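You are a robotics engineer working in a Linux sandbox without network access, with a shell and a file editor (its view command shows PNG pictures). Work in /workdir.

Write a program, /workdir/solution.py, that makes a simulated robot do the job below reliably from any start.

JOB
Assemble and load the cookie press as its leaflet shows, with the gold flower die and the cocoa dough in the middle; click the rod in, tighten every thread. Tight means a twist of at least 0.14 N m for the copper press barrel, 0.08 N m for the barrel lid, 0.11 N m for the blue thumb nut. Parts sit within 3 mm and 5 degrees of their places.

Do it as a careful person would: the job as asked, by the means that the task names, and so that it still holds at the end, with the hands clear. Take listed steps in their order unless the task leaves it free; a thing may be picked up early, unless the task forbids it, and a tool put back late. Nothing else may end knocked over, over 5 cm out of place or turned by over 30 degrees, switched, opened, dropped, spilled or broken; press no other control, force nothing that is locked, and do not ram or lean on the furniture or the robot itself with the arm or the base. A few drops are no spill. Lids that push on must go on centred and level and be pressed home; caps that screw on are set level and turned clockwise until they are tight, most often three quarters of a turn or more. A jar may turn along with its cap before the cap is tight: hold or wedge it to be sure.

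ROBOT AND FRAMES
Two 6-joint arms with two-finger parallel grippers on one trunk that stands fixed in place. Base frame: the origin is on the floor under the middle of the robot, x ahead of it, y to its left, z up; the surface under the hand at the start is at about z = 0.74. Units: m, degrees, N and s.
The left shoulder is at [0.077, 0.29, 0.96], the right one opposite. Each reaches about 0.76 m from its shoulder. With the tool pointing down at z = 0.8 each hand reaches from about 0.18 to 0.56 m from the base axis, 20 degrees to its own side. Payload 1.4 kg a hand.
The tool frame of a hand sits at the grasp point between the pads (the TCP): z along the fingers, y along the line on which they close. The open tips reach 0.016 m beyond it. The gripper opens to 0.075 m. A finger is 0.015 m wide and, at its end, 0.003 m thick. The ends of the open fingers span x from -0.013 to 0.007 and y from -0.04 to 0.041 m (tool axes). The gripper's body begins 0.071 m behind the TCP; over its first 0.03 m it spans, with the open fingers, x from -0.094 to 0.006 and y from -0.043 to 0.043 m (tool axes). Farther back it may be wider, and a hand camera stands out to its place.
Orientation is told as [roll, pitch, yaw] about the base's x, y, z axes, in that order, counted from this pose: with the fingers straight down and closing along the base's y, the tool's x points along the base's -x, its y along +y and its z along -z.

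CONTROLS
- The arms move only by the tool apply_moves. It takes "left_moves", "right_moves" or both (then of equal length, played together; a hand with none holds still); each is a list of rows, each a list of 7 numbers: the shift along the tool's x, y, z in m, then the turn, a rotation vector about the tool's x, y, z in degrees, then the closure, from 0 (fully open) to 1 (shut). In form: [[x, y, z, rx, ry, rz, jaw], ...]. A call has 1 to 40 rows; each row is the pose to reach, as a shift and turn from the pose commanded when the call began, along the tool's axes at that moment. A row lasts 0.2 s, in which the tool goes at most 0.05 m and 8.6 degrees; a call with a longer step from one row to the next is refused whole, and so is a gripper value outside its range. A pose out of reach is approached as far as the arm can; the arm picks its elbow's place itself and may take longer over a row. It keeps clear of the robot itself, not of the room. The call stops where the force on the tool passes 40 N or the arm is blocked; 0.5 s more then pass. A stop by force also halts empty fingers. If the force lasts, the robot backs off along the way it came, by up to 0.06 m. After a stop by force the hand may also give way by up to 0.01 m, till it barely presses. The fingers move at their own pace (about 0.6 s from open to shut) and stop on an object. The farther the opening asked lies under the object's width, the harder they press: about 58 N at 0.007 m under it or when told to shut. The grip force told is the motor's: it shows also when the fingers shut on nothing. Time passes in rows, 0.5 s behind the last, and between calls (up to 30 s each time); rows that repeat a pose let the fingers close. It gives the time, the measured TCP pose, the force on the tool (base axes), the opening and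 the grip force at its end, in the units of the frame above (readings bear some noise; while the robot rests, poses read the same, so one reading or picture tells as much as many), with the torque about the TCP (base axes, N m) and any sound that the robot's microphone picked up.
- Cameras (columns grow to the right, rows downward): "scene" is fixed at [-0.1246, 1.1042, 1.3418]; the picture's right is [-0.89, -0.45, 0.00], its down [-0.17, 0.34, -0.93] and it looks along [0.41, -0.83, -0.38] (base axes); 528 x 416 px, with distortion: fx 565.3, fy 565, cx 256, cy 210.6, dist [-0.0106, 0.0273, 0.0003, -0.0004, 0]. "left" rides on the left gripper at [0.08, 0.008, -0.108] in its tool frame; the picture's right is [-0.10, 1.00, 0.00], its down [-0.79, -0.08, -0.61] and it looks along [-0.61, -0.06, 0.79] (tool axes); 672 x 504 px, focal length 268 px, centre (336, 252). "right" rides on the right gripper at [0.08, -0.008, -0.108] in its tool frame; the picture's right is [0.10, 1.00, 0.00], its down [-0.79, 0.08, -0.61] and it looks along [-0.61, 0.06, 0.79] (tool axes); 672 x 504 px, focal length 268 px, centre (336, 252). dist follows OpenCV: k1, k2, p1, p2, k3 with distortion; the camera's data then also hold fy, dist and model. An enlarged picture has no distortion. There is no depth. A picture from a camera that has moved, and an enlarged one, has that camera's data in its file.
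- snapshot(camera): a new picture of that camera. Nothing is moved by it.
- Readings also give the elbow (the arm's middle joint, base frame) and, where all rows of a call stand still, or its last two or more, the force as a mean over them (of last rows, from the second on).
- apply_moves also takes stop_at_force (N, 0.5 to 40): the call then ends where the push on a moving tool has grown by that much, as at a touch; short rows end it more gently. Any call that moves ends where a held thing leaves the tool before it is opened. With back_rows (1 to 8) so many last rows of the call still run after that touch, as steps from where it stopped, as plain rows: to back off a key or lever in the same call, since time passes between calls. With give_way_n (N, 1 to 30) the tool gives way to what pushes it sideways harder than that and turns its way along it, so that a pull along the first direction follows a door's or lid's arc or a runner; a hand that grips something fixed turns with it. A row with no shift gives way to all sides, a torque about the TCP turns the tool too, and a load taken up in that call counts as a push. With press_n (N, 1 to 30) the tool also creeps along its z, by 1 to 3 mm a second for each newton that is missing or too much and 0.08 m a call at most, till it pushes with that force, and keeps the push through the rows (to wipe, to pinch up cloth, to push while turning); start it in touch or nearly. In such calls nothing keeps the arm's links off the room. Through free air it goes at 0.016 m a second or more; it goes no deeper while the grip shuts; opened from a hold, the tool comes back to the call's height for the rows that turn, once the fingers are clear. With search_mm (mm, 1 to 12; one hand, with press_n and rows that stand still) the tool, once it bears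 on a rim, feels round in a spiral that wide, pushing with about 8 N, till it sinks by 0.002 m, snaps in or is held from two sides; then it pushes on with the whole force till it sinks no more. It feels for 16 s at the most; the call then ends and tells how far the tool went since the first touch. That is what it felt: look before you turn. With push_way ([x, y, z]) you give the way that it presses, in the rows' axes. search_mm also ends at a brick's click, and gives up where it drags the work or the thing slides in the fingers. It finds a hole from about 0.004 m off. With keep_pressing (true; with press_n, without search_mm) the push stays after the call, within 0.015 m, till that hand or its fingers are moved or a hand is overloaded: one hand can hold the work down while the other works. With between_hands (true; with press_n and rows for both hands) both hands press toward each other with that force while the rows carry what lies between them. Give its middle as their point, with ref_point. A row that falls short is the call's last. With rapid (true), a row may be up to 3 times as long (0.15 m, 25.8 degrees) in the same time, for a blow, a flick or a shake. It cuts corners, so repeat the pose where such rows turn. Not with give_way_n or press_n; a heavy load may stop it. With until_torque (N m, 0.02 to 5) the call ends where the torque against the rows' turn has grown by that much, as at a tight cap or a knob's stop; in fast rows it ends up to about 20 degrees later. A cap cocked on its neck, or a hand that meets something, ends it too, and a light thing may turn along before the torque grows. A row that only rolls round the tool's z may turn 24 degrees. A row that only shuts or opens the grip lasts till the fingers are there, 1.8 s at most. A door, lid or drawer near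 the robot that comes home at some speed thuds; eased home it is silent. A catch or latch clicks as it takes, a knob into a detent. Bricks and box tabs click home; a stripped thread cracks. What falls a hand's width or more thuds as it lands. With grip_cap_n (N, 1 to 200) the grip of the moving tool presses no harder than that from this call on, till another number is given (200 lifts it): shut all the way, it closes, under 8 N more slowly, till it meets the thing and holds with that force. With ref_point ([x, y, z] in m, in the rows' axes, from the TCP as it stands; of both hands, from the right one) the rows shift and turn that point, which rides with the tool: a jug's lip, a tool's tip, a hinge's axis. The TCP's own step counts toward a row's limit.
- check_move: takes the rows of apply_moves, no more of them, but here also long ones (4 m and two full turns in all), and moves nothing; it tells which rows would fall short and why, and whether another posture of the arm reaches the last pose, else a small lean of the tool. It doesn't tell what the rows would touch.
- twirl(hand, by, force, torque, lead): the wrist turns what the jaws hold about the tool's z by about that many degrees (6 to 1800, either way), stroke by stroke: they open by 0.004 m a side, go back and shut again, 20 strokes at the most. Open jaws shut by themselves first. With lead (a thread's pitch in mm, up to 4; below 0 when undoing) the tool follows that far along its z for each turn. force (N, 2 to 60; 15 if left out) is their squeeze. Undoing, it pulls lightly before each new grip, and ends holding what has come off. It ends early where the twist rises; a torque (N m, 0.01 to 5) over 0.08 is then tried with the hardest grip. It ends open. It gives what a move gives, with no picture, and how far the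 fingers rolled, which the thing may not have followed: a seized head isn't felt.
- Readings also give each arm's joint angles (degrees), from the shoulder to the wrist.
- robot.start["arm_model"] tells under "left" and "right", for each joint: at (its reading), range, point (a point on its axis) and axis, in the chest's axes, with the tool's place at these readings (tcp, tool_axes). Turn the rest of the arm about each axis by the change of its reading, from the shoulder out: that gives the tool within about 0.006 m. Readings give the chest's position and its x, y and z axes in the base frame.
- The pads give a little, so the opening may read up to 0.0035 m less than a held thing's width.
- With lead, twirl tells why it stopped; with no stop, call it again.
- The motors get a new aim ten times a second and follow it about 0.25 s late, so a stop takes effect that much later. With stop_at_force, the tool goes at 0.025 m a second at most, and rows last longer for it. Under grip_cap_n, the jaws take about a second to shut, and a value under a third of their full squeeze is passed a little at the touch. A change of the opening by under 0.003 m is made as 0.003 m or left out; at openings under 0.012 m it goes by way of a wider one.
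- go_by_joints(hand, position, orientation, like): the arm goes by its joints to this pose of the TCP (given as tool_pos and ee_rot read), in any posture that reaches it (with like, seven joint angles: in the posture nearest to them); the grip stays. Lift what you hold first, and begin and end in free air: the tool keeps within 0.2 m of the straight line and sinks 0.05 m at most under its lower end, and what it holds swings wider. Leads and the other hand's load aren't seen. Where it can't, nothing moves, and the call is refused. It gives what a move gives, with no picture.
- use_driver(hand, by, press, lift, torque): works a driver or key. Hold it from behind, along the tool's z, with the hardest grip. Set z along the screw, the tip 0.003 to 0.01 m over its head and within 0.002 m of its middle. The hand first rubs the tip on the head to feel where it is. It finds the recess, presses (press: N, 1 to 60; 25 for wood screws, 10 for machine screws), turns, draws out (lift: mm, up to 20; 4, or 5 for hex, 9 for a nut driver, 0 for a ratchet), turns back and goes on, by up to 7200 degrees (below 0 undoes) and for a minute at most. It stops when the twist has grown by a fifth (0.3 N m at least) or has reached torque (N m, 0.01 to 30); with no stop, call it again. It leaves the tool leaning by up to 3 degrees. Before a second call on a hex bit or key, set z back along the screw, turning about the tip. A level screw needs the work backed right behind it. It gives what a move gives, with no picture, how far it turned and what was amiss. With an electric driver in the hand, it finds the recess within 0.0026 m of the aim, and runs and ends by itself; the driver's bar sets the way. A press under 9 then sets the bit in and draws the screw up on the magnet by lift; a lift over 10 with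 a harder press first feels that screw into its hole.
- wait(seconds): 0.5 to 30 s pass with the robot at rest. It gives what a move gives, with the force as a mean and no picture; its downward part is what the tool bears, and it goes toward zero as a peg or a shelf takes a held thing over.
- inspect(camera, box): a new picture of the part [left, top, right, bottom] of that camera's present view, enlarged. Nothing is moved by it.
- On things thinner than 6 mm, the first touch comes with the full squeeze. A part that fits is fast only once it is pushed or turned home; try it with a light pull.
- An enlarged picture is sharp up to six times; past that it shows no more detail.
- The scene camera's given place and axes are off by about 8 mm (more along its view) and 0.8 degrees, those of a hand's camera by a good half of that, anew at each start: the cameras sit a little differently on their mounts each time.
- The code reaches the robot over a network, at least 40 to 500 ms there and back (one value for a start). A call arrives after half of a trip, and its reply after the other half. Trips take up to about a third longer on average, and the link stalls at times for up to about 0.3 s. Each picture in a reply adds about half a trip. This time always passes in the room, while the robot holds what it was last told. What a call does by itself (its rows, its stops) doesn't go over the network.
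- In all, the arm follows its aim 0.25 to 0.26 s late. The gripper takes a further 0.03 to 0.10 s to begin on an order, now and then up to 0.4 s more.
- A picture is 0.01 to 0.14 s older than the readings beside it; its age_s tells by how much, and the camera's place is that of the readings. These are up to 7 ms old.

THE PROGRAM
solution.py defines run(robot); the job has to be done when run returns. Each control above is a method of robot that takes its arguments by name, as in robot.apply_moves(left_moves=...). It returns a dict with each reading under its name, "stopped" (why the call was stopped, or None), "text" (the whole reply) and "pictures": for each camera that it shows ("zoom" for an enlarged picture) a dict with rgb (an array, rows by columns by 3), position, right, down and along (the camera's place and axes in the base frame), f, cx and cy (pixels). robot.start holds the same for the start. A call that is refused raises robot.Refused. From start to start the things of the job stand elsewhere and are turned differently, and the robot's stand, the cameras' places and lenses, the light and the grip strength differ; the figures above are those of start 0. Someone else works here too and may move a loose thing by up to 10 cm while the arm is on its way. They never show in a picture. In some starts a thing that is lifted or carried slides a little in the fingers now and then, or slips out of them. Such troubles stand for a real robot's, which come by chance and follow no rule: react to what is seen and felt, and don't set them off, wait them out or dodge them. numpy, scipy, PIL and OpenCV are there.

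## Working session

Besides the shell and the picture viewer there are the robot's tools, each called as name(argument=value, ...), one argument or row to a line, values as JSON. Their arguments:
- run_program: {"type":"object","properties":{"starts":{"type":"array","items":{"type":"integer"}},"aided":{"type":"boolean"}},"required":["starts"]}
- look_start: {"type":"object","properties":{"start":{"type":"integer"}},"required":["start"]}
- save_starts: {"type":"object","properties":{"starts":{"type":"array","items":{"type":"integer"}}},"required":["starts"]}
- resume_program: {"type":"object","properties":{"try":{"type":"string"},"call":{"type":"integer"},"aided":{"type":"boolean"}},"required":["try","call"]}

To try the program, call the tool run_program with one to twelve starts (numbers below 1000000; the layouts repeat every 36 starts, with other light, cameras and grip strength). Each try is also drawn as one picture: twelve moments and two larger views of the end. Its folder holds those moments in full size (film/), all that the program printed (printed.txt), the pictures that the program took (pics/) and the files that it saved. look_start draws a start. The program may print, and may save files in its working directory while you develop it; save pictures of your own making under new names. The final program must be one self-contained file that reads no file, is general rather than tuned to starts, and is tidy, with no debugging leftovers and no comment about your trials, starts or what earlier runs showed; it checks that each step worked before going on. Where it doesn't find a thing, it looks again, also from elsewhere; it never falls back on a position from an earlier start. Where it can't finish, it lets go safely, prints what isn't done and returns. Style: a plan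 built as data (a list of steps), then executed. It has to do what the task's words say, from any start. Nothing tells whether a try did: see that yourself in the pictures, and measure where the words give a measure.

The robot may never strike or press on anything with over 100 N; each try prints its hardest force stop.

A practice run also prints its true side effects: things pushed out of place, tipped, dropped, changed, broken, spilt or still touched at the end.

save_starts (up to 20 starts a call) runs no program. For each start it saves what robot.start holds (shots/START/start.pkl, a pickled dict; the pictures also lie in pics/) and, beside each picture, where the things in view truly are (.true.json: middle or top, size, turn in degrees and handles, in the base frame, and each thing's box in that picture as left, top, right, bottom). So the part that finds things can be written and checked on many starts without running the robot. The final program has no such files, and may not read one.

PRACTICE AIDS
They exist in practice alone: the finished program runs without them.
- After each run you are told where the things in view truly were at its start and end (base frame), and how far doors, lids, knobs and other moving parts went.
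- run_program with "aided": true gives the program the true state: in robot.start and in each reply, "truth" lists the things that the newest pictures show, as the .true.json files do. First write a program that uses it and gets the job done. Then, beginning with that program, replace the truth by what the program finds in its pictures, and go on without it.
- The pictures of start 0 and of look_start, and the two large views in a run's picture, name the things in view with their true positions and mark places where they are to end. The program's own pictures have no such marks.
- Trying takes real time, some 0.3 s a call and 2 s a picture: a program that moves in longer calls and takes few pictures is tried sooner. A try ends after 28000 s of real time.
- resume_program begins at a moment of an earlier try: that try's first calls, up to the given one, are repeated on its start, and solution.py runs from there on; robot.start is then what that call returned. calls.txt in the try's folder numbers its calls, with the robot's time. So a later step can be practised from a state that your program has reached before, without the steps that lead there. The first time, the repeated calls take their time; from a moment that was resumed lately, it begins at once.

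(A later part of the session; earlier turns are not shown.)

```bash
cd /workdir && cat src/job.py
```

```text
# --- The job ----------------------------------------------------------------------------------------------------------

PLAN = [
    ("survey", "table"),
    ("stand", "foot"),
    ("insert", "die"),
    ("insert", "barrel"),
    ("screw", "barrel"),
    ("insert", "honey"),
    ("insert", "cocoa"),
    ("insert", "honey"),
    ("insert", "piston"),
    ("insert", "rod"),
    ("click", "rod"),
    ("insert", "lid"),
    ("screw", "lid"),
    ("inspect", "rod"),
    ("insert", "handle"),
    ("insert", "nut"),
    ("screw", "nut"),
    ("leave", "press"),
]
ATTEMPTS = 10
DOUGH_BED, DOUGH_STEP, ROD_LENGTH = 0.02, 0.0294, 0.094
# Where the hands meet to turn a die over, and the die's pose when turned over.
MEETING, DIE_OVER = np.array([0.4, 0, 0.97]), pose(0.0078 * UP, rot([math.pi, 0, 0]))
# The point of the palm that taps the rod, the jaws' opening meanwhile, its height before and how deep it is aimed.
PALM_POINT, TAP_OPENING, TAP_FROM = np.array([-0.06, 0, -0.0645]), 0.038, 0.07
TAP_DEPTHS = np.arange(0.013, 0.034, 0.0007)
# How far ahead and aside a part is aimed, one after the other, until it goes in.
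AIMS = np.array([(0.3, 0), (1.2, 0), (-0.7, 0), (2, 0), (0.6, 0.8), (0.6, -0.8), (-1.5, 0)]) * 0.0013


def across(tool, ahead, aside):
    """A level shift: square to the line on which the fingers close, and along it."""
    return ahead * np.cross(tool[:3, 1], UP) + aside * tool[:3, 1]


class Job:
    """The steps of the plan. Each can be begun again after trouble."""

    def __init__(self, robot):
        self.world = World(robot)
        self.eyes, self.planner, self.hands = Eyes(self.world), Planner(self.world), Hands(self.world)
        self.worker, self.foot, self.part, self.lost, self.levels = None, None, None, None, {}

    def do(self, action, name):
        """Do one step of the plan, recovering and beginning it again after trouble."""
        trouble = self.part = None
        for _ in range(ATTEMPTS):
            if self.world.heard("crash"):
                raise Trouble("something has broken")
            try:
                if trouble:
                    self.recover(trouble)
                return getattr(self, action)(name)
            except (Trouble, self.world.robot.Refused) as error:
                print(f"{action} {name}: {error}")
                trouble = error
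        raise trouble

    def loose(self, name):
        """The part of that name that is still to be put into the press."""
        unused = (thing for thing in self.world.things if thing.name == name and thing not in self.world.pressed)
        self.part = self.part or next(unused)
        return self.part

    def survey(self, _):
        """Look over the table with both hands' cameras; again from other postures if something is missing."""
        pictures = []
        for arm in self.world.arms:
            at_start = self.world.robot.start["pictures"][arm.side]
            if arm.mount is arm.told_mount and not arm.find_mount(arm.adopt(at_start)):
                arm.find_mount(arm.picture())
        for arm in self.world.arms[::-1]:
            pictures += self.eyes.look_round(arm, SURVEY[arm.side])
        missing = self.eyes.take_stock(pictures)
        if missing:
            for arm in self.world.arms[::-1]:
                pictures += self.eyes.look_round(arm, np.array(SURVEY[arm.side]) + [10, -3, 6, -6, 0, -20])
            missing = self.eyes.take_stock(pictures)
        if missing:
            raise Trouble("not found: " + ", ".join(missing))

    def carrier(self, thing):
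        return next((arm for arm in self.world.arms if arm.held is thing), None)

    def put_aside(self, thing, move):
        if not np.isfinite(move.cost):
            self.make_room(thing)
            raise Lost(thing, "where a hand can get at it")
        self.hands.take(thing, move)
        self.hands.set_down(move.arm, move.end)

    def make_room(self, thing):
        """Clear away a loose part that is too near a thing for a hand to get at it."""
        for other in self.world.loose_round(thing, 0.04):
            move = self.planner.way_off(other, self.worker)
            if np.isfinite(move.cost):
                return self.put_aside(other, move)
        if thing.name == "die":
            self.draw_out(thing)

    def stand(self, name):
        """Put the foot where one hand can work from above and the other reach in from the side."""
        world, planner = self.world, self.planner
        self.foot, world.pressed = world.named(name), []
        self.worker, in_the_way = planner.choose_site()
        for thing in in_the_way:
            self.put_aside(thing, planner.way_off(thing, self.worker))
        if np.linalg.norm((self.foot.T[:3, 3] - planner.site)[:2]) > 0.012:
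            ends = planner.each_arm(planner.handling, self.foot, pose(planner.site))
            move = planner.best_move(self.foot, planner.each_arm(planner.handling, self.foot, self.foot.T), ends)
            if not np.isfinite(move.cost):
                self.put_aside(self.foot, planner.detour(self.foot, self.worker, ends))
                move = planner.best_move(self.foot, planner.each_arm(planner.handling, self.foot, self.foot.T), ends)
            self.put_aside(self.foot, move)
        world.pressed = [self.foot]

    def entries(self, thing):
        """Poses in which a part can go into the press.

        The handle has to fit the square, and leave the rod free to be held."""
        entry = pose(apply(self.foot.T, PARTS[thing.name].entry * UP))
        if thing.name != "handle":
            return entry @ TURNS
        yaws = azimuth(self.world.named("rod").T[:3, 0]) + np.arange(0, 360, 90)
        costs = self.planner.hold(self.worker, self.foot.T[:3, 3], yaws)[0]
        return spun(entry, yaws[costs <= costs.min() + 1])

    def fetch(self, thing):
        """Take a part in a grasp in which it can go into the press, by way of a free spot if that is easier."""
        planner = self.planner
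        ends = planner.each_arm(planner.fitting, thing, self.entries(thing))
        for last in (False, True):
            move = planner.best_move(thing, planner.each_arm(planner.handling, thing, thing.T), ends)
            direct = last or move.cost < 7 or thing.name == "rod"
            aside = Move(np.inf) if direct else planner.detour(thing, self.worker, ends)
            if np.isfinite(move.cost) and move.cost <= aside.cost:
                return self.hands.take(thing, move)
            self.put_aside(thing, aside)

    def turn_over(self, giver):
        """Pass a die that is held upside down to the other hand, which takes it from the other face."""
        die, taker, part, planner = giver.held, self.world.other(giver), PARTS["die"], self.planner
        facing = spun(pose(MEETING), (-40, -20, 0, 20, 40)) @ pose(axes=rot([-giver.sign * math.pi / 2, 0, 0]))
        poses = np.vstack(facing[:, None] @ TURNS)
        grasps = spun(DIE_OVER, (90, -90))[:, None] @ part.grasps
        down = np.min([planner.handling(taker, die, lie)[0] for lie in planner.lies(die, self.worker)], 0)
        costs = (planner.awkwardness(giver, poses @ inv(die.grip), 0, part.width) + 3 * down[:, None]
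                 + planner.awkwardness(taker, poses @ grasps[:, :, None], 0, part.opening))
        if not np.isfinite(costs.min()):
            raise Trouble("the die cannot be turned over as it is held")
        way, lean, turn = np.unravel_index(costs.argmin(), costs.shape)
        self.hands.approach(giver, poses[turn] @ inv(die.grip), 0)
        self.hands.feel(giver)
        self.hands.take_over(taker, grasps[way, lean])
        die.grip = die.grip @ DIE_OVER

    def line_up(self, arm, thing):
        """Look at the press past the held part. Gives the part's poses at its entry and where it is let go."""
        world, hands, part = self.world, self.hands, PARTS[thing.name]
        ends = self.entries(thing)
        over = max(world.top() - ends[0, 2, 3], 0) + 0.008
        tools = ends @ inv(thing.grip)
        costs = self.planner.awkwardness(arm, tools, over, arm.width, [thing] + world.pressed)
        ahead, aside, higher = part.view
        views = np.array([[shifted(tool, (over + up * higher) * UP + across(tool, ahead, side * aside))
                           for up in (1, 0) for side in (1, -1)] for tool in tools])
        looking = self.planner.awkwardness(arm, views, 0, arm.width, [thing] + world.pressed)
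        costs = costs[:, None] + 0.3 * looking + [0, 0, 2, 2]
        if not np.isfinite(costs.min()):
            raise Trouble(f"the {thing.name} cannot be put in as it is held")
        best = np.unravel_index(costs.argmin(), costs.shape)
        hands.approach(arm, views[best], 0)
        hands.feel(arm)
        if thing.name in ("die", "lid", "handle", "nut") and fingertips(inv(thing.grip)) < part.tip - 0.0045:
            raise Trouble(f"the {thing.name} sits too deep in the fingers")
        hands.spot(arm, self.foot, least=0.3)
        axes, target = ends[best[0], :3, :3], self.foot
        if thing.name in ("rod", "lid", "handle", "nut"):
            target = world.named("piston" if thing.name == "rod" else "rod")
            hands.spot(arm, target, LEANING, 0.25)
        if thing.name == "handle":
            self.read_square(arm, target)
            axes = rot(UP * wrap(angle_about(UP, axes[:, 0], target.T[:3, 0]), math.pi / 2)) @ axes
        level = apply(inv(target.T), self.foot.T[:3, 3])[2]
        entry = pose(apply(target.T, (level + max(part.entry, 0.21 * (thing.name == "lid"))) * UP), axes)
        entry[2, 3] = self.foot.T[2, 3] + part.entry
        base = self.foot if thing.name == "lid" else target
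        x, y, _ = apply(base.T, (part.release[0] + (base is target) * level) * UP)
        end = pose([x, y, self.foot.T[2, 3] + part.release[0]], axes)
        arm.slide(shifted(entry, over * UP) @ inv(thing.grip), speed=0.012)
        return entry, end

    def read_square(self, arm, rod):
        """Measure how the square on the rod is turned."""
        picture = self.hands.close_up(arm, Thing("square", rod.T, [SQUARE]), 0.012)
        spread = [0.0003] * 3 + [0.002, 0.002, 0.2]
        fits = [self.world.find(picture, rod, spread, guess=rod.T @ turn, count=1, only=[SQUARE]) for turn in TURNS[:6]]
        fit = max(filter(None, fits), key=lambda fit: fit.support, default=None)
        if fit:
            rod.T = pose(rod.T[:3, 3], fit.T[:3, :3])

    def insert(self, name):
        """Put a part into the press."""
        world, hands, part = self.world, self.hands, PARTS[name]
        thing = self.loose(name)
        if thing in world.pressed:
            return
        if not self.carrier(thing):
            self.fetch(thing)
        arm = self.carrier(thing)
        if name == "die" and hands.upside_down(arm):
            self.turn_over(arm)
            raise Trouble("the die lay upside down and has to be taken anew")
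        for ahead, aside in AIMS:
            end = self.offer(arm, -ahead if name == "nut" else ahead, aside)
            if self.entered(arm):
                break
            hands.rise(arm, world.top() + 0.008 - world.pose_of(thing)[2, 3])
        else:
            raise Trouble(f"the {name} does not go in")
        hands.let_go(arm, 0.03 if name == "piston" else min(part.opening + 0.006, 0.075))
        thing.T = pose([*end[:2, 3], self.foot.T[2, 3] + self.rest_height(thing)], end[:3, :3])
        lowest = apply(arm.tool, [0, 0, 0.016])[2]
        hands.rise(arm, max(world.top(), thing.corners()[:, 2].max()) + 0.012 - lowest)
        if not self.seated(thing, arm):
            raise Lost(thing, "in its place")

    def offer(self, arm, ahead, aside):
        """Centre the held part over the press by sight, a little ahead and aside, and lower it. Gives its goal."""
        hands, thing = self.hands, arm.held
        entry, end = self.line_up(arm, thing)
        shift = across(arm.tool, ahead, aside)
        hands.bring(arm, shifted(entry, shift + 0.003 * UP))
        for _ in range(3):
            shift += hands.sight(arm)
            miss = (self.world.pose_of(thing) - shifted(entry, shift))[:3, 3]
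            if np.linalg.norm(miss * [1, 1, 0.3]) < 0.0008:
                break
            hands.bring(arm, shifted(entry, shift), 0.0006)
        step = 0.002 if thing.name in ("rod", "handle", "nut") else 0.003
        hands.lower(arm, shifted(entry, shift), shifted(end, shift), step)
        return end

    def entered(self, arm):
        """Whether the held part is far enough in to be let go.

        The foot's mouth is shallow, so there it has to look centred too. Dough that meets the rim swings unfelt."""
        name, shallow = arm.held.name, arm.held.name in ("die", "barrel")
        if shallow:
            self.hands.sight(arm)
        elif PARTS[name].force is None:
            self.hands.feel(arm)
            if tilt(self.world.pose_of(arm.held)) > 8:
                raise Trouble("the dough has caught on the barrel's rim")
        at = (self.world.pose_of(arm.held) - self.foot.T)[:3, 3]
        if at[2] < PARTS[name].release[1] and not (shallow and np.linalg.norm(at[:2]) > 0.002):
            return True
        return name in THREADS and self.caught(arm)

    def seated(self, thing, arm=None):
        return self.in_place(thing, arm) or thing.name == "die" and self.prod(thing)

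    def point_at(self, point, ignore):
        """Bring the shut fingers of a hand over a point. Gives the arm, and its pose with their tips there."""
        tools = np.vstack(pose(point) @ TURNS @ top_grasps(0, (0, 20, 34))[:, None])
        costs = np.array(self.planner.each_arm(self.planner.awkwardness, tools, 0.03, 0, ignore))
        if not np.isfinite(costs.min()):
            raise Trouble("neither hand can reach the die")
        which, best = np.unravel_index(costs.argmin(), costs.shape)
        self.hands.approach(self.world.arms[which], tools[best], 0.035, 0.001)
        return self.world.arms[which], tools[best]

    def draw_out(self, die):
        """Pull, with a fingertip in it, a die that lies too close to something to be taken."""
        place = np.r_[die.middle()[:2], TABLE + 0.008]
        arm, tool = self.point_at(place, [die, self.world.named("die holder")])
        way = self.planner.free_way(arm, die, 0.045)
        arm.slide(tool, speed=0.003)
        arm.slide(shifted(tool, way - 0.004 * UP), speed=0.004)
        self.hands.rise(arm, 0.04)

    def prod(self, die):
        """Push down, with the shut fingers, a die that hangs aslant in the foot. Tells whether it is in place then."""
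        hands = self.hands
        arm, tool = self.point_at(apply(self.foot.T, PARTS["die"].rest * UP), [die, self.foot])
        tool = shifted(tool, -self.foot.T[:3, 3])
        hands.spot(arm, self.foot, least=0.3)
        arm.slide(shifted(tool, self.foot.T[:3, 3] + 0.022 * UP), within=0.0015)
        arm.slide(shifted(tool, self.foot.T[:3, 3]), speed=0.003)
        hands.rise(arm, 0.03)
        return self.in_place(die)

    def caught(self, arm):
        """Lift a little to see if the held part's thread has taken, so that the press comes along; then set it back."""
        world, hands, foot = self.world, self.hands, self.foot
        low, before = world.pose_of(arm.held), arm.tool
        hands.rise(arm, 0.012)
        lifted = arm.tool
        if arm.held.name == "barrel":
            arm.slide(shifted(lifted, self.planner.free_way(arm, foot, 0.028)))
        picture = hands.close_up(arm, foot, 0.02)
        guesses = foot.T, arm.tool @ inv(before) @ foot.T
        fits = [hands.find_press(picture, T, NEARBY * [0.8, 0.8, 0.6, 3, 3, 1]) for T in guesses]
        left, carried = [fit.merit if fit else 0 for fit in fits]
        arm.slide(lifted)
        if carried < max(left, 0.3):
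            return False
        hands.lower(arm, world.pose_of(arm.held), shifted(low, -0.005 * UP), 0.003)
        return True

    def rest_height(self, thing):
        doughs = sum(PARTS[other.name].force is None for other in self.world.pressed)
        return PARTS[thing.name].rest or DOUGH_BED + DOUGH_STEP * doughs

    def peer(self, aside, turn):
        """Bring the working hand's camera over the press, at a distance from its axis."""
        arm, axis = self.worker, self.foot.T[:3, 3] * [1, 1, 0]
        yaws = azimuth(axis - arm.base) + turn + np.arange(-30, 31, 15)
        height = (self.world.top() + 0.035) * UP
        tools = np.array([pose(axis + (0.08 - aside) * heading(yaw) + height, hand_axes(yaw, -lean))
                          for yaw in yaws for lean in (0, 15, 30)])
        costs = self.planner.awkwardness(arm, tools, 0, 0.075)
        if np.isfinite(costs.min()):
            self.hands.approach(arm, tools[costs.argmin()], 0, 0.075)
        return arm

    def in_place(self, thing, arm=None):
        """Look, if need be from several sides, whether a part lies where it should in the press.

        If so, it counts as a part of the press from now on."""
        world, brittle, before = self.world, PARTS[thing.name].force is None, thing.T
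        world.pressed.append(thing)
        height = self.rest_height(thing) - DOUGH_STEP * brittle
        thing.T = upright(before, apply(self.foot.T, height * UP))
        views = [(0.012, 0), (0.012, 60), (0.012, -60)] if brittle else [(0.07, 0), (0.07, 70), (0.05, -70)]
        for view in ([None] if arm and not brittle else []) + views:
            eye = self.peer(*view) if view else arm
            try:
                self.hands.spot(eye, self.foot, least=0.3)
                self.hands.spot(eye, thing, PERCHED, 0.5 if brittle else 0.35)
            except Lost:
                continue
            at = inv(self.foot.T) @ thing.T
            play, lean = (0.008, 9) if brittle else (0.0045, 4.5)
            if abs(at[2, 3] - height) < play and np.linalg.norm(at[:2, 3]) < 0.004 and tilt(at) < lean:
                return True
        world.pressed.remove(thing)
        return False

    def click(self, name):
        """Tap the rod home with the palm, a little deeper each time; a lasting push would crush the dough."""
        world, hands, arm = self.world, self.hands, self.worker
        rod = world.named(name)
        if not world.heard("snap"):
            tools = pose(apply(rod.T, ROD_LENGTH * UP)) @ TURNS @ pose(axes=FINGERS_DOWN) @ pose(-PALM_POINT)
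            costs = self.planner.awkwardness(arm, tools, TAP_FROM, TAP_OPENING, world.pressed)
            if not np.isfinite(costs.min()):
                raise Trouble("the hand cannot get over the rod")
            hands.approach(arm, tools[costs.argmin()], TAP_FROM, TAP_OPENING)
            hands.spot(arm, self.foot, least=0.3)
            hands.spot(arm, rod, PERCHED, 0.3)
            x, y, _ = apply(rod.T, ROD_LENGTH * UP)
            touch = pose([x, y, self.foot.T[2, 3] + PARTS[name].rest + ROD_LENGTH], tools[costs.argmin(), :3, :3])
            arm.slide(shifted(touch, TAP_FROM * UP) @ pose(-PALM_POINT), within=0.0015, point=PALM_POINT, rise=1)
            arm.relax()
            over = arm.chain.forward(arm.aim + arm.offsets)
            for depth in TAP_DEPTHS:
                arm.flick(shifted(over, -(TAP_FROM + depth) * UP))
                if arm.stopped or world.heard("snap") or world.heard("crash"):
                    break
            hands.rise(arm, max(touch[2, 3] + TAP_FROM - apply(arm.tool, PALM_POINT)[2], 0))
        if not world.heard("snap"):
            raise Trouble("the rod did not click")
        rod.T = shifted(rod.T, -0.002 * UP)

    def inspect(self, name):
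        """See how the square on the rod is turned, so that the handle can be taken to match."""
        arm, rod = self.peer(0.07, 0), self.world.named(name)
        self.hands.spot(arm, self.foot, least=0.3)
        self.hands.spot(arm, rod, LEANING, 0.25)
        self.read_square(arm, rod)

    def hold_rod(self):
        """Take hold of the rod under the handle with the other hand, so that it cannot turn with the nut.

        Should the rod slip as the nut gets tight, the handle comes round against the fingers and stops it."""
        world, hands, holder = self.world, self.hands, self.world.other(self.worker)
        (cost,), (tool,) = self.planner.hold(self.worker, self.foot.T[:3, 3], [azimuth(world.named("handle").T[:3, 0])])
        if not np.isfinite(cost):
            raise Trouble("the other hand cannot reach the rod")
        hold = shifted(tool, -self.foot.T[:3, 3])
        hands.approach(holder, tool @ pose([0, 0, -HOLD_WAY]), 0, PARTS["rod"].opening)
        for back, spread in ((0.025, 1.3 * ON_TABLE), (0, NEARBY)):
            hands.spot(holder, self.foot, spread, 0.3)
            holder.slide(shifted(hold, self.foot.T[:3, 3]) @ pose([0, 0, -back]), within=0.001 + back / 10, point=PAD)
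        holder.anchored = True
        hands.shut(holder, world.named("rod"), FULL_GRIP)
        return holder.q

    def release_rod(self):
        holder = self.world.other(self.worker)
        if holder.anchored:
            holder.set_jaw(PARTS["rod"].opening)
            holder.slide(holder.tool @ pose([0, 0, -HOLD_WAY]))
            holder.anchored = False

    def screw(self, name):
        """Run a part down its thread stroke by stroke and tighten it, pushing so that the foot cannot turn along."""
        world, hands, arm = self.world, self.hands, self.worker
        thing, part, thread = world.named(name), PARTS[name], THREADS[name]
        other = self.hold_rod() if name == "nut" else None
        yaws = self.planner.sweep(arm, thing, thing.T[:3, 3], other)
        if len(yaws) < 8:
            raise Trouble(f"there is no room to turn the {name}")
        grasps = spun(np.eye(4), yaws) @ thread.grasp
        tools = pose(thing.T[:3, 3] + 0.026 * UP) @ grasps
        best = self.planner.awkwardness(arm, tools, 0, part.opening, world.pressed).argmin()
        above, grasp = tools[best], grasps[best]
        hands.approach(arm, above, 0, part.opening)
        self.levels.setdefault(name, self.level(arm, thing))
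        arm.slide(pose(thing.T[:3, 3]) @ grasp)
        self.tighten(arm, thing, yaws)
        hands.rise(arm, above[2, 3] - arm.tool[2, 3])
        arm.slide(above, speed=0.02)
        self.release_rod()
        if self.levels[name] - self.level(arm, thing) < part.rest - thread.seat - 0.0025:
            raise Trouble(f"the {name} is not screwed home")
        thing.T = self.foot.T @ pose(thread.seat * UP)
        if name != "nut":
            self.foot.body.append((thing.body[0][0], pose(thread.seat * UP)))
            world.things.remove(thing)
            world.pressed.remove(thing)

    def tighten(self, arm, thing, yaws):
        """Turn in long strokes within a range of yaws, then in short steps until the twist is that of its thread."""
        hands, thread = self.hands, THREADS[thing.name]
        sweep, stiff, tight = yaws[0] - yaws[-1], False, False
        while not tight:
            left = 360 * thread.turns - 40 - thing.screwed
            if left < -400:
                raise Trouble(f"the {thing.name} does not get tight")
            freely = left > 20 and not stiff
            stroke = min(left if freely else 70, sweep)
            grip = hands.turn_to(arm, thing, yaws[0] - (sweep - stroke) / 2)
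            if freely:
                angles = np.linspace(0, stroke, int(stroke / (45 if thread.push else 110)) + 2)[1:]
                stiff = hands.twist(arm, thing, grip, angles, thread.push, 0.6 * thread.twist) is not None
            else:
                twist = hands.twist(arm, thing, grip, np.arange(5, stroke + 1, 5), 1.3 * thread.push, thread.twist)
                stiff, tight = False, twist is not None and twist > thread.twist
            arm.set_jaw(PARTS[thing.name].opening)

    def level(self, arm, thing):
        """Measure how high a part sits on the press."""
        self.hands.spot(arm, self.foot, least=0.3)
        self.hands.spot(arm, thing, PERCHED, 0.3)
        return (inv(self.foot.T) @ thing.T)[2, 3]

    def leave(self, _):
        for arm in self.world.arms:
            self.world.park(arm)

    def recover(self, trouble):
        """Get the hands clear, look for what is lost, and put down what is held, to be taken anew."""
        world, hands = self.world, self.hands
        lost = self.lost = trouble.thing if isinstance(trouble, Lost) else self.lost
        for arm in sorted(world.arms, key=lambda arm: arm.anchored):
            if arm.anchored:
                self.release_rod()
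                continue
            if arm.held and not hands.holds(arm):
                lost = self.lost = arm.held
                hands.let_go(arm, PARTS[lost.name].opening)
                lost.T = shifted(lost.T, (TABLE - lost.corners()[:, 2].min()) * UP)
            elif not arm.held and arm.jaw > 0.99:
                arm.set_jaw(min(arm.width + 0.016, 0.075))
            load = arm.held.corners(world.pose_of(arm.held))[:, 2] if arm.held else []
            low = min([apply(arm.tool, [0, 0, 0.016])[2], *load])
            near = world.pressed and np.linalg.norm((arm.tool - self.foot.T)[:2, 3]) < 0.07
            if low < (world.top() + 0.008 if near else TABLE + 0.05):
                hands.rise(arm, (world.top() + 0.012 if near else TABLE + 0.055) - low)
        for arm in world.arms:
            if arm.held is lost is not None:
                self.release_unseen(arm)
        if lost:
            self.find_again(lost)
            self.lost = None
        for arm in world.arms:
            if arm.held and arm.held.name != "rod":
                self.put_back(arm)

    def release_unseen(self, arm):
        """Open the fingers on a part that no longer shows between them, low over a free spot in case it is there."""
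        thing, last = arm.held, self.world.pose_of(arm.held)
        try:
            self.put_back(arm)
        except Lost:
            thing.T = shifted(last, (TABLE - last[2, 3]) * UP)
        if arm.held:
            self.hands.let_go(arm, PARTS[thing.name].opening)

    def put_back(self, arm):
        """Put the held part down on a free spot, if the hand can reach one."""
        thing = arm.held
        lies = np.array([T @ turn for T in self.planner.lies(thing, self.worker) for turn in TURNS])
        if not len(lies):
            return
        tools = lies @ inv(thing.grip)
        lifts = overhang(tools)
        tools[:, 2, 3] += lifts
        costs = self.planner.awkwardness(arm, tools, PARTS[thing.name].rise, opening_for(thing)) + 500 * lifts
        if np.isfinite(costs.min()):
            self.hands.set_down(arm, lies[costs.argmin()])

    def find_again(self, thing):
        """Look for a part that was moved or has fallen; it may have fallen into its place."""
        world = self.world
        if thing in world.pressed:
            self.eyes.look_for(self.foot)
        elif thing is self.part and world.on_press(thing.middle(), 0.07) and self.seated(thing):
            return
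        elif thing.name == "rod":
            holder = world.named("rod holder")
            if self.eyes.look_for(holder):
                thing.T = shifted(holder.T, 0.008 * UP)
        elif not self.eyes.look_for(thing) and not world.on_press(thing.middle()):
            raise Lost(thing, "to be seen anywhere")

    def give_up(self):
        """Leave nothing in the hands, and the hands clear."""
        self.lost = None
        for step in (lambda: self.recover(Trouble()), lambda: self.leave(None)):
            try:
                step()
            except Exception as error:
                print(f"while letting go: {error}")


def run(robot):
    """Carry out the plan; where a step cannot be done, let go and tell what is left."""
    job = Job(robot)
    for count, (action, name) in enumerate(PLAN):
        try:
            job.do(action, name)
        except Exception as error:
            job.give_up()
            print(f"Stopped: {error}. Not done: " + ", ".join(" ".join(step) for step in PLAN[count:]))
            return
    print("The cookie press is assembled and loaded.")
```

```bash
cd /workdir && cat src/arm.py
```

```text
# --- One arm ----------------------------------------------------------------------------------------------------------

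TABLE = 0.74
# The hand in its tool frame: solids that hide things from its camera, and balls (x, y, z, radius) that cover it.
FINGER = np.array([(6.5, 0, 15.7), (-4.6, 0, 15.8), (-16.9, 0, 2.2), (-34.6, 0, -24.9), (6.45, 2.5, 15.25),
                   (7.6, 6.6, -13.2), (9.3, 20, -49.7), (6.1, 1.7, 15.8), (7, 0, -50), (-50, 0, -50),
                   (-4.6, 2.5, 15.3), (-45, 18, -50)])
PALM = Block([(x, y, z) for x in (-94, 9) for y in (-50, 50) for z in (-62, -125)])
FINGER_BALLS = np.array([(5, 1.5, 14.5, 1.5), (-3, 1.5, 14.5, 1.5), (4.5, 2, 7, 2.5), (-9, 2, 7, 2), (4, 2.5, -2, 3),
                         (-17, 2, -2, 2.5), (4, 3.5, -15, 4), (-12, 3.5, -15, 4), (-27, 3, -15, 4), (1, 7, -32, 7),
                         (-22, 7, -32, 7), (-44, 5, -32, 6), (-3, 11, -52, 11), (-35, 11, -52, 11), (-62, 8, -48, 9),
                         (-92, 8, -58, 9)]) / 1000
HAND_BALLS = np.array([(x, y, -86, 15) for x in (-9, -44, -79) for y in (-28, 0, 28)]
                      + [(-44, 0, -122, 32), (-44, 0, -160, 34), (15, 0, -118, 14), (50, 0, -122, 14),
                         (88, 0, -121, 24)]) / 1000
# For each joint: how far it trails its aim, how unevenly it starts, the least move worth making, and N m per radian.
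FRICTION = np.radians([0.2, 0.8, 0.5, 0.2, 0.22, 0.22])
SCATTER = np.radians([0.06, 0.17, 0.3, 0.13, 0.05, 0.1])
SLACK = np.radians([0.12, 0, 0, 0, 0.2, 0.4])
STIFFNESS = np.array([80, 80, 80, 10, 10, 10])
FULL_GRIP = 200
ROW = 0.048, 8.4  # The longest shift and turn of a row.
FLICK = 0.14


class Trouble(Exception):
    """A step did not go as it should."""


class Lost(Trouble):
    """A thing is not where it should be."""

    def __init__(self, thing, where):
        super().__init__(f"the {thing.name} is not {where}")
        self.thing = thing


class Arm:
    """One arm with its camera. Joint angles q and poses are true ones: the readings plus the offsets found."""

    def __init__(self, robot, side):
        start = robot.start
        self.robot, self.side = robot, side
        self.sign = 1 if side == "left" else -1
        chest = pose(start["chest position"], np.array(start["chest axes"]).T)
        self.chain = self.told = Chain(start["arm_model"][side], chest)
        self.base = self.chain.points[0] * [1, 1, 0]
        self.offsets, self.errors, self.heard = np.zeros(6), np.zeros(14), ""
        self.note(start)
        along, right = unit([-0.6095, -0.06 * self.sign, 0.7905]), unit([-0.098 * self.sign, 0.9952, 0])
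        self.told_mount = camera_pose({"position": [0.0798, 0.008 * self.sign, -0.1077], "right": right,
                                       "down": np.cross(along, right), "along": along})
        self.mount = self.seen_mount = self.told_mount
        self.aim, self.adrift = self.reading, False
        self.friction, self.sag, self.way = FRICTION.copy(), np.zeros(6), np.zeros(6)
        self.doubt = np.array([np.diag([0.004, 0.25 * friction]) ** 2 for friction in FRICTION])
        self.jaw, self.held, self.strained, self.anchored = 0.0, None, False, False
        self.fingers = [Block(FINGER * [1, s, 1]) for s in (-1, 1)]

    def note(self, reply):
        """Take over this arm's readings from a reply."""
        told = {key[len(self.side) + 1:]: value for key, value in reply.items() if key.startswith(self.side + "_")}
        self.reading = self.told.solve(pose(told["tool_pos"], hand_axes(*told["ee_rot"][::-1])))[0]
        self.width, self.squeeze = told["width"], told["grasp_force"]
        self.force, self.torque = np.array(told.get("mean force", told["ft_force"])), np.array(told["torque"])
        short = self.side + " hand out of reach" in reply["text"]
        self.stopped = reply["stopped"] or ("out of reach" if short else None)
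        self.heard += " ".join(line for line in reply["text"].splitlines() if "heard" in line)

    @property
    def q(self):
        return self.reading + self.offsets

    @property
    def tool(self):
        return self.chain.forward(self.q)

    def hand_solids(self):
        tool = self.tool
        fingers = [(finger, tool @ pose([0, s * self.width / 2, 0])) for finger, s in zip(self.fingers, (-1, 1))]
        return fingers + [(PALM, tool)]

    def balls(self, q, width=None):
        """Centres [..., n, 3] and radii of balls that cover the hand, wrist and arm."""
        links = self.chain.links(q)
        tool = links[..., 5, :, :] @ self.chain.tool
        half = np.array([0, (max(self.width, 0.0751 * (1 - self.jaw)) if width is None else width) / 2, 0, 0])
        hand = np.vstack([FINGER_BALLS + half, (FINGER_BALLS + half) * [1, -1, 1, 1], HAND_BALLS])
        centres = [carried(tool, hand[:, :3])]
        p = self.chain.points
        on_links = [(1, p[1:2] + np.outer([0.5, 0.75, 1], p[2] - p[1])),
                    (2, p[2:3] + np.outer([0.25, 0.5, 0.75, 1], p[3] - p[2])),
                    (3, np.array([p[4] + 0.02 * unit(p[4] - self.chain.wrist)]))]
        centres += [carried(links[..., link, :, :], points) for link, points in on_links]
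        return np.concatenate(centres, -2), np.r_[hand[:, 3], np.full(8, 0.042)]

    def send(self, aims, **options):
        """Play commanded joint angles as rows."""
        aims, longer = np.clip(aims, self.told.low, self.told.high), 3 if options.get("rapid") else 1
        for _ in range(3):
            tools = self.chain.forward(np.vstack([self.aim, aims]))
            counts = [int(max(np.divide(gap(a, b), ROW)) / longer) + 1 for a, b in zip(tools, tools[1:])]
            starts = np.vstack([self.aim, aims])
            aims = np.vstack([np.linspace(a, b, n + 1)[1:] for a, b, n in zip(starts, aims, counts)])
        for part in np.split(aims, range(40, len(aims), 40)):
            steps = inv(self.chain.forward(self.aim)) @ self.chain.forward(part)
            rows = np.c_[steps[:, :3, 3], np.degrees(rotvec(steps[:, :3, :3])), np.full(len(part), self.jaw)]
            self.note(self.robot.apply_moves(**{self.side + "_moves": rows.tolist()}, **options))
            self.aim = part[-1]
            if self.stopped:
                self.lose_aim()
                break

    def lose_aim(self):
        """After a stop, the pose that the robot counts its rows from is no longer known exactly."""
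        self.aim, self.adrift, self.way = self.reading + self.sag, True, np.zeros(6)
        self.doubt[:, 0, 0] += 1e-4

    def regain_aim(self):
        """Make the commanded pose known again, by commanding the present one outright."""
        if self.adrift:
            T = self.told.forward(self.reading)
            position, orientation = T[:3, 3].tolist(), rpy(T[:3, :3]).tolist()
            self.note(self.robot.go_by_joints(hand=self.side, position=position, orientation=orientation))
            self.aim, self.adrift, self.sag, self.way = self.told.solve(T)[0], False, np.zeros(6), np.zeros(6)

    def follow(self, path, speed, steady=False, learn=True, push=0.0, **options):
        """Move along joint angles at a speed in m a row.

        Each joint is led by its sag and friction, and by what it takes to push down with push N."""
        path = np.vstack([self.q, path])
        tools = self.chain.forward(path)
        shift = np.linalg.norm(np.diff(tools[:, :3, 3], axis=0), axis=1)
        turn = np.linalg.norm(rotvec(np.swapaxes(tools[:-1, :3, :3], 1, 2) @ tools[1:, :3, :3]), axis=1)
        turn = np.maximum(turn, np.abs(np.diff(path, axis=0)).max(1))
        turn_speed = min(0.4 if options.get("rapid") else 0.14 if steady else 0.1, 5 * speed)
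        rows = np.r_[0, np.cumsum(np.maximum(shift / speed, turn / turn_speed) + 1e-9)]
        count = int(rows[-1] * (1 if steady else 1.5)) + (1 if steady else 2)
        share = np.arange(count + 1) / count
        share = share if steady else share ** 2 * (3 - 2 * share)
        goals = np.stack([np.interp(share * rows[-1], rows, joint) for joint in path.T], 1)
        aims, mark, way = [], goals[0], np.zeros(6)
        for goal in goals[1:]:
            moves = np.abs(goal - mark) > 5e-4
            way, mark = np.where(moves, np.sign(goal - mark), way), np.where(moves, goal, mark)
            lead = self.sag + self.friction * way + (self.bearing(goal, push) if push else 0)
            aims.append(goal - self.offsets + lead)
        before, self.way, self.strained = self.reading, way, True
        self.send(np.array(aims), **options)
        self.doubt[:, 0, 0] += 1e-4 * shift.sum() + 1e-7
        if learn and not (self.stopped or options or push):
            surprise = np.clip(self.aim - self.reading - self.sag - self.friction * way, -0.02, 0.02)
            gone, sent = np.abs(self.reading - before), np.abs(mark - goals[0]) > 5e-4
            surprise = np.where(gone < 5e-4, np.abs(goals[-1] - goals[0]).clip(0, 0.003) * way, surprise)
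            # A joint that creeps although it was to stay shows that its sag has changed.
            crept = ~sent & (gone > 0.0025)
            self.doubt[:, 0, 0] += crept * gone ** 2
            self.learn(surprise, sent | crept, 0.002 + 0.06 * speed)

    def learn(self, surprise, moved, noise):
        """A Kalman step for each joint's sag and friction, from how far it ended off its expected place."""
        effect = np.stack([moved, self.way * moved], 1)
        spread = np.einsum("jab,jb->ja", self.doubt, effect)
        gain = spread / (np.sum(spread * effect, 1) + noise ** 2)[:, None]
        self.doubt -= gain[:, :, None] * spread[:, None]
        self.sag = np.clip(self.sag + gain[:, 0] * surprise, -0.04, 0.04)
        self.friction = np.clip(self.friction + gain[:, 1] * surprise, 0.3 * FRICTION, 2.5 * FRICTION)

    def line(self, goal, start=None):
        """Joint angles along the straight way to a pose."""
        start = self.tool if start is None else start
        shift, turn = gap(start, goal)
        count = int(max(shift / 0.004, turn / 2)) + 1
        path, room = self.chain.solve(np.array([between(start, goal, (k + 1) / count) for k in range(count)]))
        if room[-1] < -0.02:
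            raise Trouble(f"the {self.side} arm cannot reach there")
        return path

    def slide(self, goal, within=None, point=(0, 0, 0), speed=0.008, rise=0.45):
        """Go straight to a pose.

        With within, correct until a point of the tool is that near; its height counts by the share rise."""

        def miss(q):
            tool = self.chain.forward(q)
            shift, turn = apply(goal, point) - apply(tool, point), rotvec(goal[:3, :3] @ tool[:3, :3].T)
            return np.r_[shift * [1, 1, rise], 0.04 * turn]

        if gap(self.tool, goal)[0] > 0.004 or gap(self.tool, goal)[1] > 1.5:
            self.follow(self.line(goal), speed)
            self.expect_free()
        for attempt in range(8 if within else 0):
            if np.linalg.norm(miss(self.q)) < within * (1 + attempt / 6):
                break
            if attempt > 1 and np.linalg.norm(miss(self.q)) > 0.012:
                raise Trouble(f"the {self.side} hand does not get to its place")
            self.nudge(miss)

    def nudge(self, miss):
        """Correct a small miss, a function of the joint angles, with the joints that do it with the least scatter."""
        now = miss(self.q)
        J = np.array([(now - miss(self.q + 1e-4 * joint)) / 1e-4 for joint in np.eye(6)]).T
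        choices = []
        for used in np.array(list(np.ndindex((2,) * 6))[1:]):
            step = np.linalg.lstsq(J * used, now, rcond=1e-6)[0] * used
            choices.append((np.sum((J @ step - now) ** 2) + np.sum((J * SCATTER * used) ** 2), step))
        self.follow([self.q + min(choices, key=lambda choice: choice[0])[1]], 0.01, steady=True)
        self.expect_free()

    def bearing(self, q, force):
        """How far each joint has to be aimed beyond its place for the tool to push down with a force."""
        heights = self.chain.forward(np.vstack([q, q + 1e-4 * np.eye(6)]))[:, 2, 3]
        return -force * (heights[1:] - heights[0]) / 1e-4 / STIFFNESS

    def flick(self, bottom):
        """Aim steadily down to a pose and snatch the aim back, so that the hand turns round some 0.02 m short of it."""
        aims = np.array([shifted(bottom, share * FLICK * UP) for share in (1, 0.75, 0.5, 0.25, 0, 1)])
        path = self.chain.solve(aims)[0]
        self.send(path - self.offsets, rapid=True)

    def expect_free(self):
        if self.stopped:
            raise Trouble(f"the {self.side} arm was stopped: {self.stopped}")

    def rest(self):
        """Take a fresh reading."""
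        self.note(self.robot.wait(seconds=0.5))
        return self

    def relax(self):
        """Aim each joint at where it is, so that it rests in the middle of its friction."""
        if self.strained:
            self.follow([self.q], 0.01, steady=True)
            self.strained = False

    def spans(self, width, within):
        """Whether the opening is that of fingers whose pads press on something so wide."""
        return abs(self.width + 0.0015 - width) < within

    def open_on_the_way(self, opening):
        self.jaw = float(np.clip(1 - opening / 0.0751, 0, 1))

    def set_jaw(self, opening, force=None):
        """Open to a width, or shut (opening 0) with a force."""
        self.relax()
        self.jaw = float(np.clip(1 - opening / 0.0751, 0, 1))
        self.doubt[:, 0, 0] += 1e-5
        self.send(np.array([self.aim] * 2), **({} if force is None else {"grip_cap_n": force}))

    def step_jaw(self, opening):
        self.jaw = 1 - opening / 0.0751
        self.send(np.array([self.aim]))

    def gauge(self, opening):
        """Go to about that opening and tell it more finely than it reads.

        The jaws move by whole millimetres, so how they round a half shows on which side of the reading they are."""
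        self.set_jaw(opening + 0.0045, FULL_GRIP)
        asked = self.width - 0.0045
        self.step_jaw(asked)
        return asked + math.copysign(0.00039, self.width - asked)

    def pinch(self, width):
        """Hold something brittle with a few newtons: close to its width, and a little more if that is hardly felt.

        The jaws squeeze hard if their step ends short of what was asked, so a little less than the step is asked."""
        aim = width + 0.0001
        for _ in range(2):
            opening = self.gauge(width + 0.005)
            aim = opening - math.floor((opening - aim + 0.001) * 1000) / 1000
            self.step_jaw(aim + 0.00027)
            if self.squeeze + self.rest().squeeze > 1.8:
                return
            aim -= 0.0005

    def picture(self, points=None):
        """A new picture, enlarged round the points if any are given; T is the camera's pose."""
        box = None
        if points is not None:
            seen = apply(inv(self.tool @ self.mount), points)
            pixels = 267.6 * seen[:, :2] / np.maximum(seen[:, 2:], 0.02) + [336, 252]
            low, high = np.clip(pixels.min(0), 0, [672, 504]), np.clip(pixels.max(0), 0, [672, 504])
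            size = np.array([4, 3]) * int(np.clip(np.max((high - low) / [4, 3]) + 1, 28, 168))
            corner = np.clip((low + high - size) / 2, 0, [672, 504] - size).astype(int)
            box = [*corner.tolist(), *(corner + size).tolist()] if size[0] < 600 else None
        if box:
            data = self.robot.inspect(camera=self.side, box=box)["pictures"]["zoom"]
        else:
            data = self.robot.snapshot(camera=self.side)["pictures"][self.side]
        return self.adopt(data)

    def adopt(self, data):
        """A Picture of the camera's data, with its true pose and the hand that shows in it."""
        self.reading = self.told.solve(camera_pose(data) @ inv(self.told_mount))[0]
        picture = Picture(data)
        picture.arm, picture.reading = self, self.reading
        self.place(picture)
        picture.hand = [(shape, inv(picture.T) @ T) for shape, T in self.hand_solids()]
        return picture

    def place(self, picture):
        picture.T, picture.maps = self.chain.forward(picture.reading + self.offsets) @ self.mount, {}

    def corrected(self, errors):
        """Joint offsets, kinematics and camera mount for errors of the joints (6), stand (5) and camera aim (3)."""
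        foot = pose(self.told.points[0])
        stand = foot @ pose(errors[6:9], rot([*errors[9:11], 0])) @ inv(foot)
        chain = self.told.moved(stand)
        chain.low, chain.high = chain.low + errors[:6], chain.high + errors[:6]
        return errors[:6], chain, pose(axes=rot(errors[11:])) @ self.seen_mount

    def find_mount(self, picture):
        """Place the camera on the hand by the edges of the open fingers."""
        body = []
        for s in (-1, 1):
            v = FINGER * [1, s, 1] + [0, s * self.width * 500, 0]
            edges = (0, 1), (1, 2), (2, 3), (4, 5), (5, 6)
            lines = [(0.9 * v[a] + 0.1 * v[b], 0.1 * v[a] + 0.9 * v[b]) for a, b in edges]
            body.append((Lines(v, lines + [(v[7] - [0, 0.4, 0], v[7] + [0, 0.4, 0])]), np.eye(4)))
        guess = inv(self.told_mount)
        fit = locate(picture, body, guess, pose(axes=guess[:3, :3]), [0.005] * 3 + [0.008] * 3)
        if fit is None or fit.support < 0.5:
            return False
        self.mount = self.seen_mount = inv(fit.T)
        return True


def camera_pose(data):
    u, _, v = np.linalg.svd(np.array([data["right"], data["down"], data["along"]]).T)
    return pose(data["position"], u @ v)
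```

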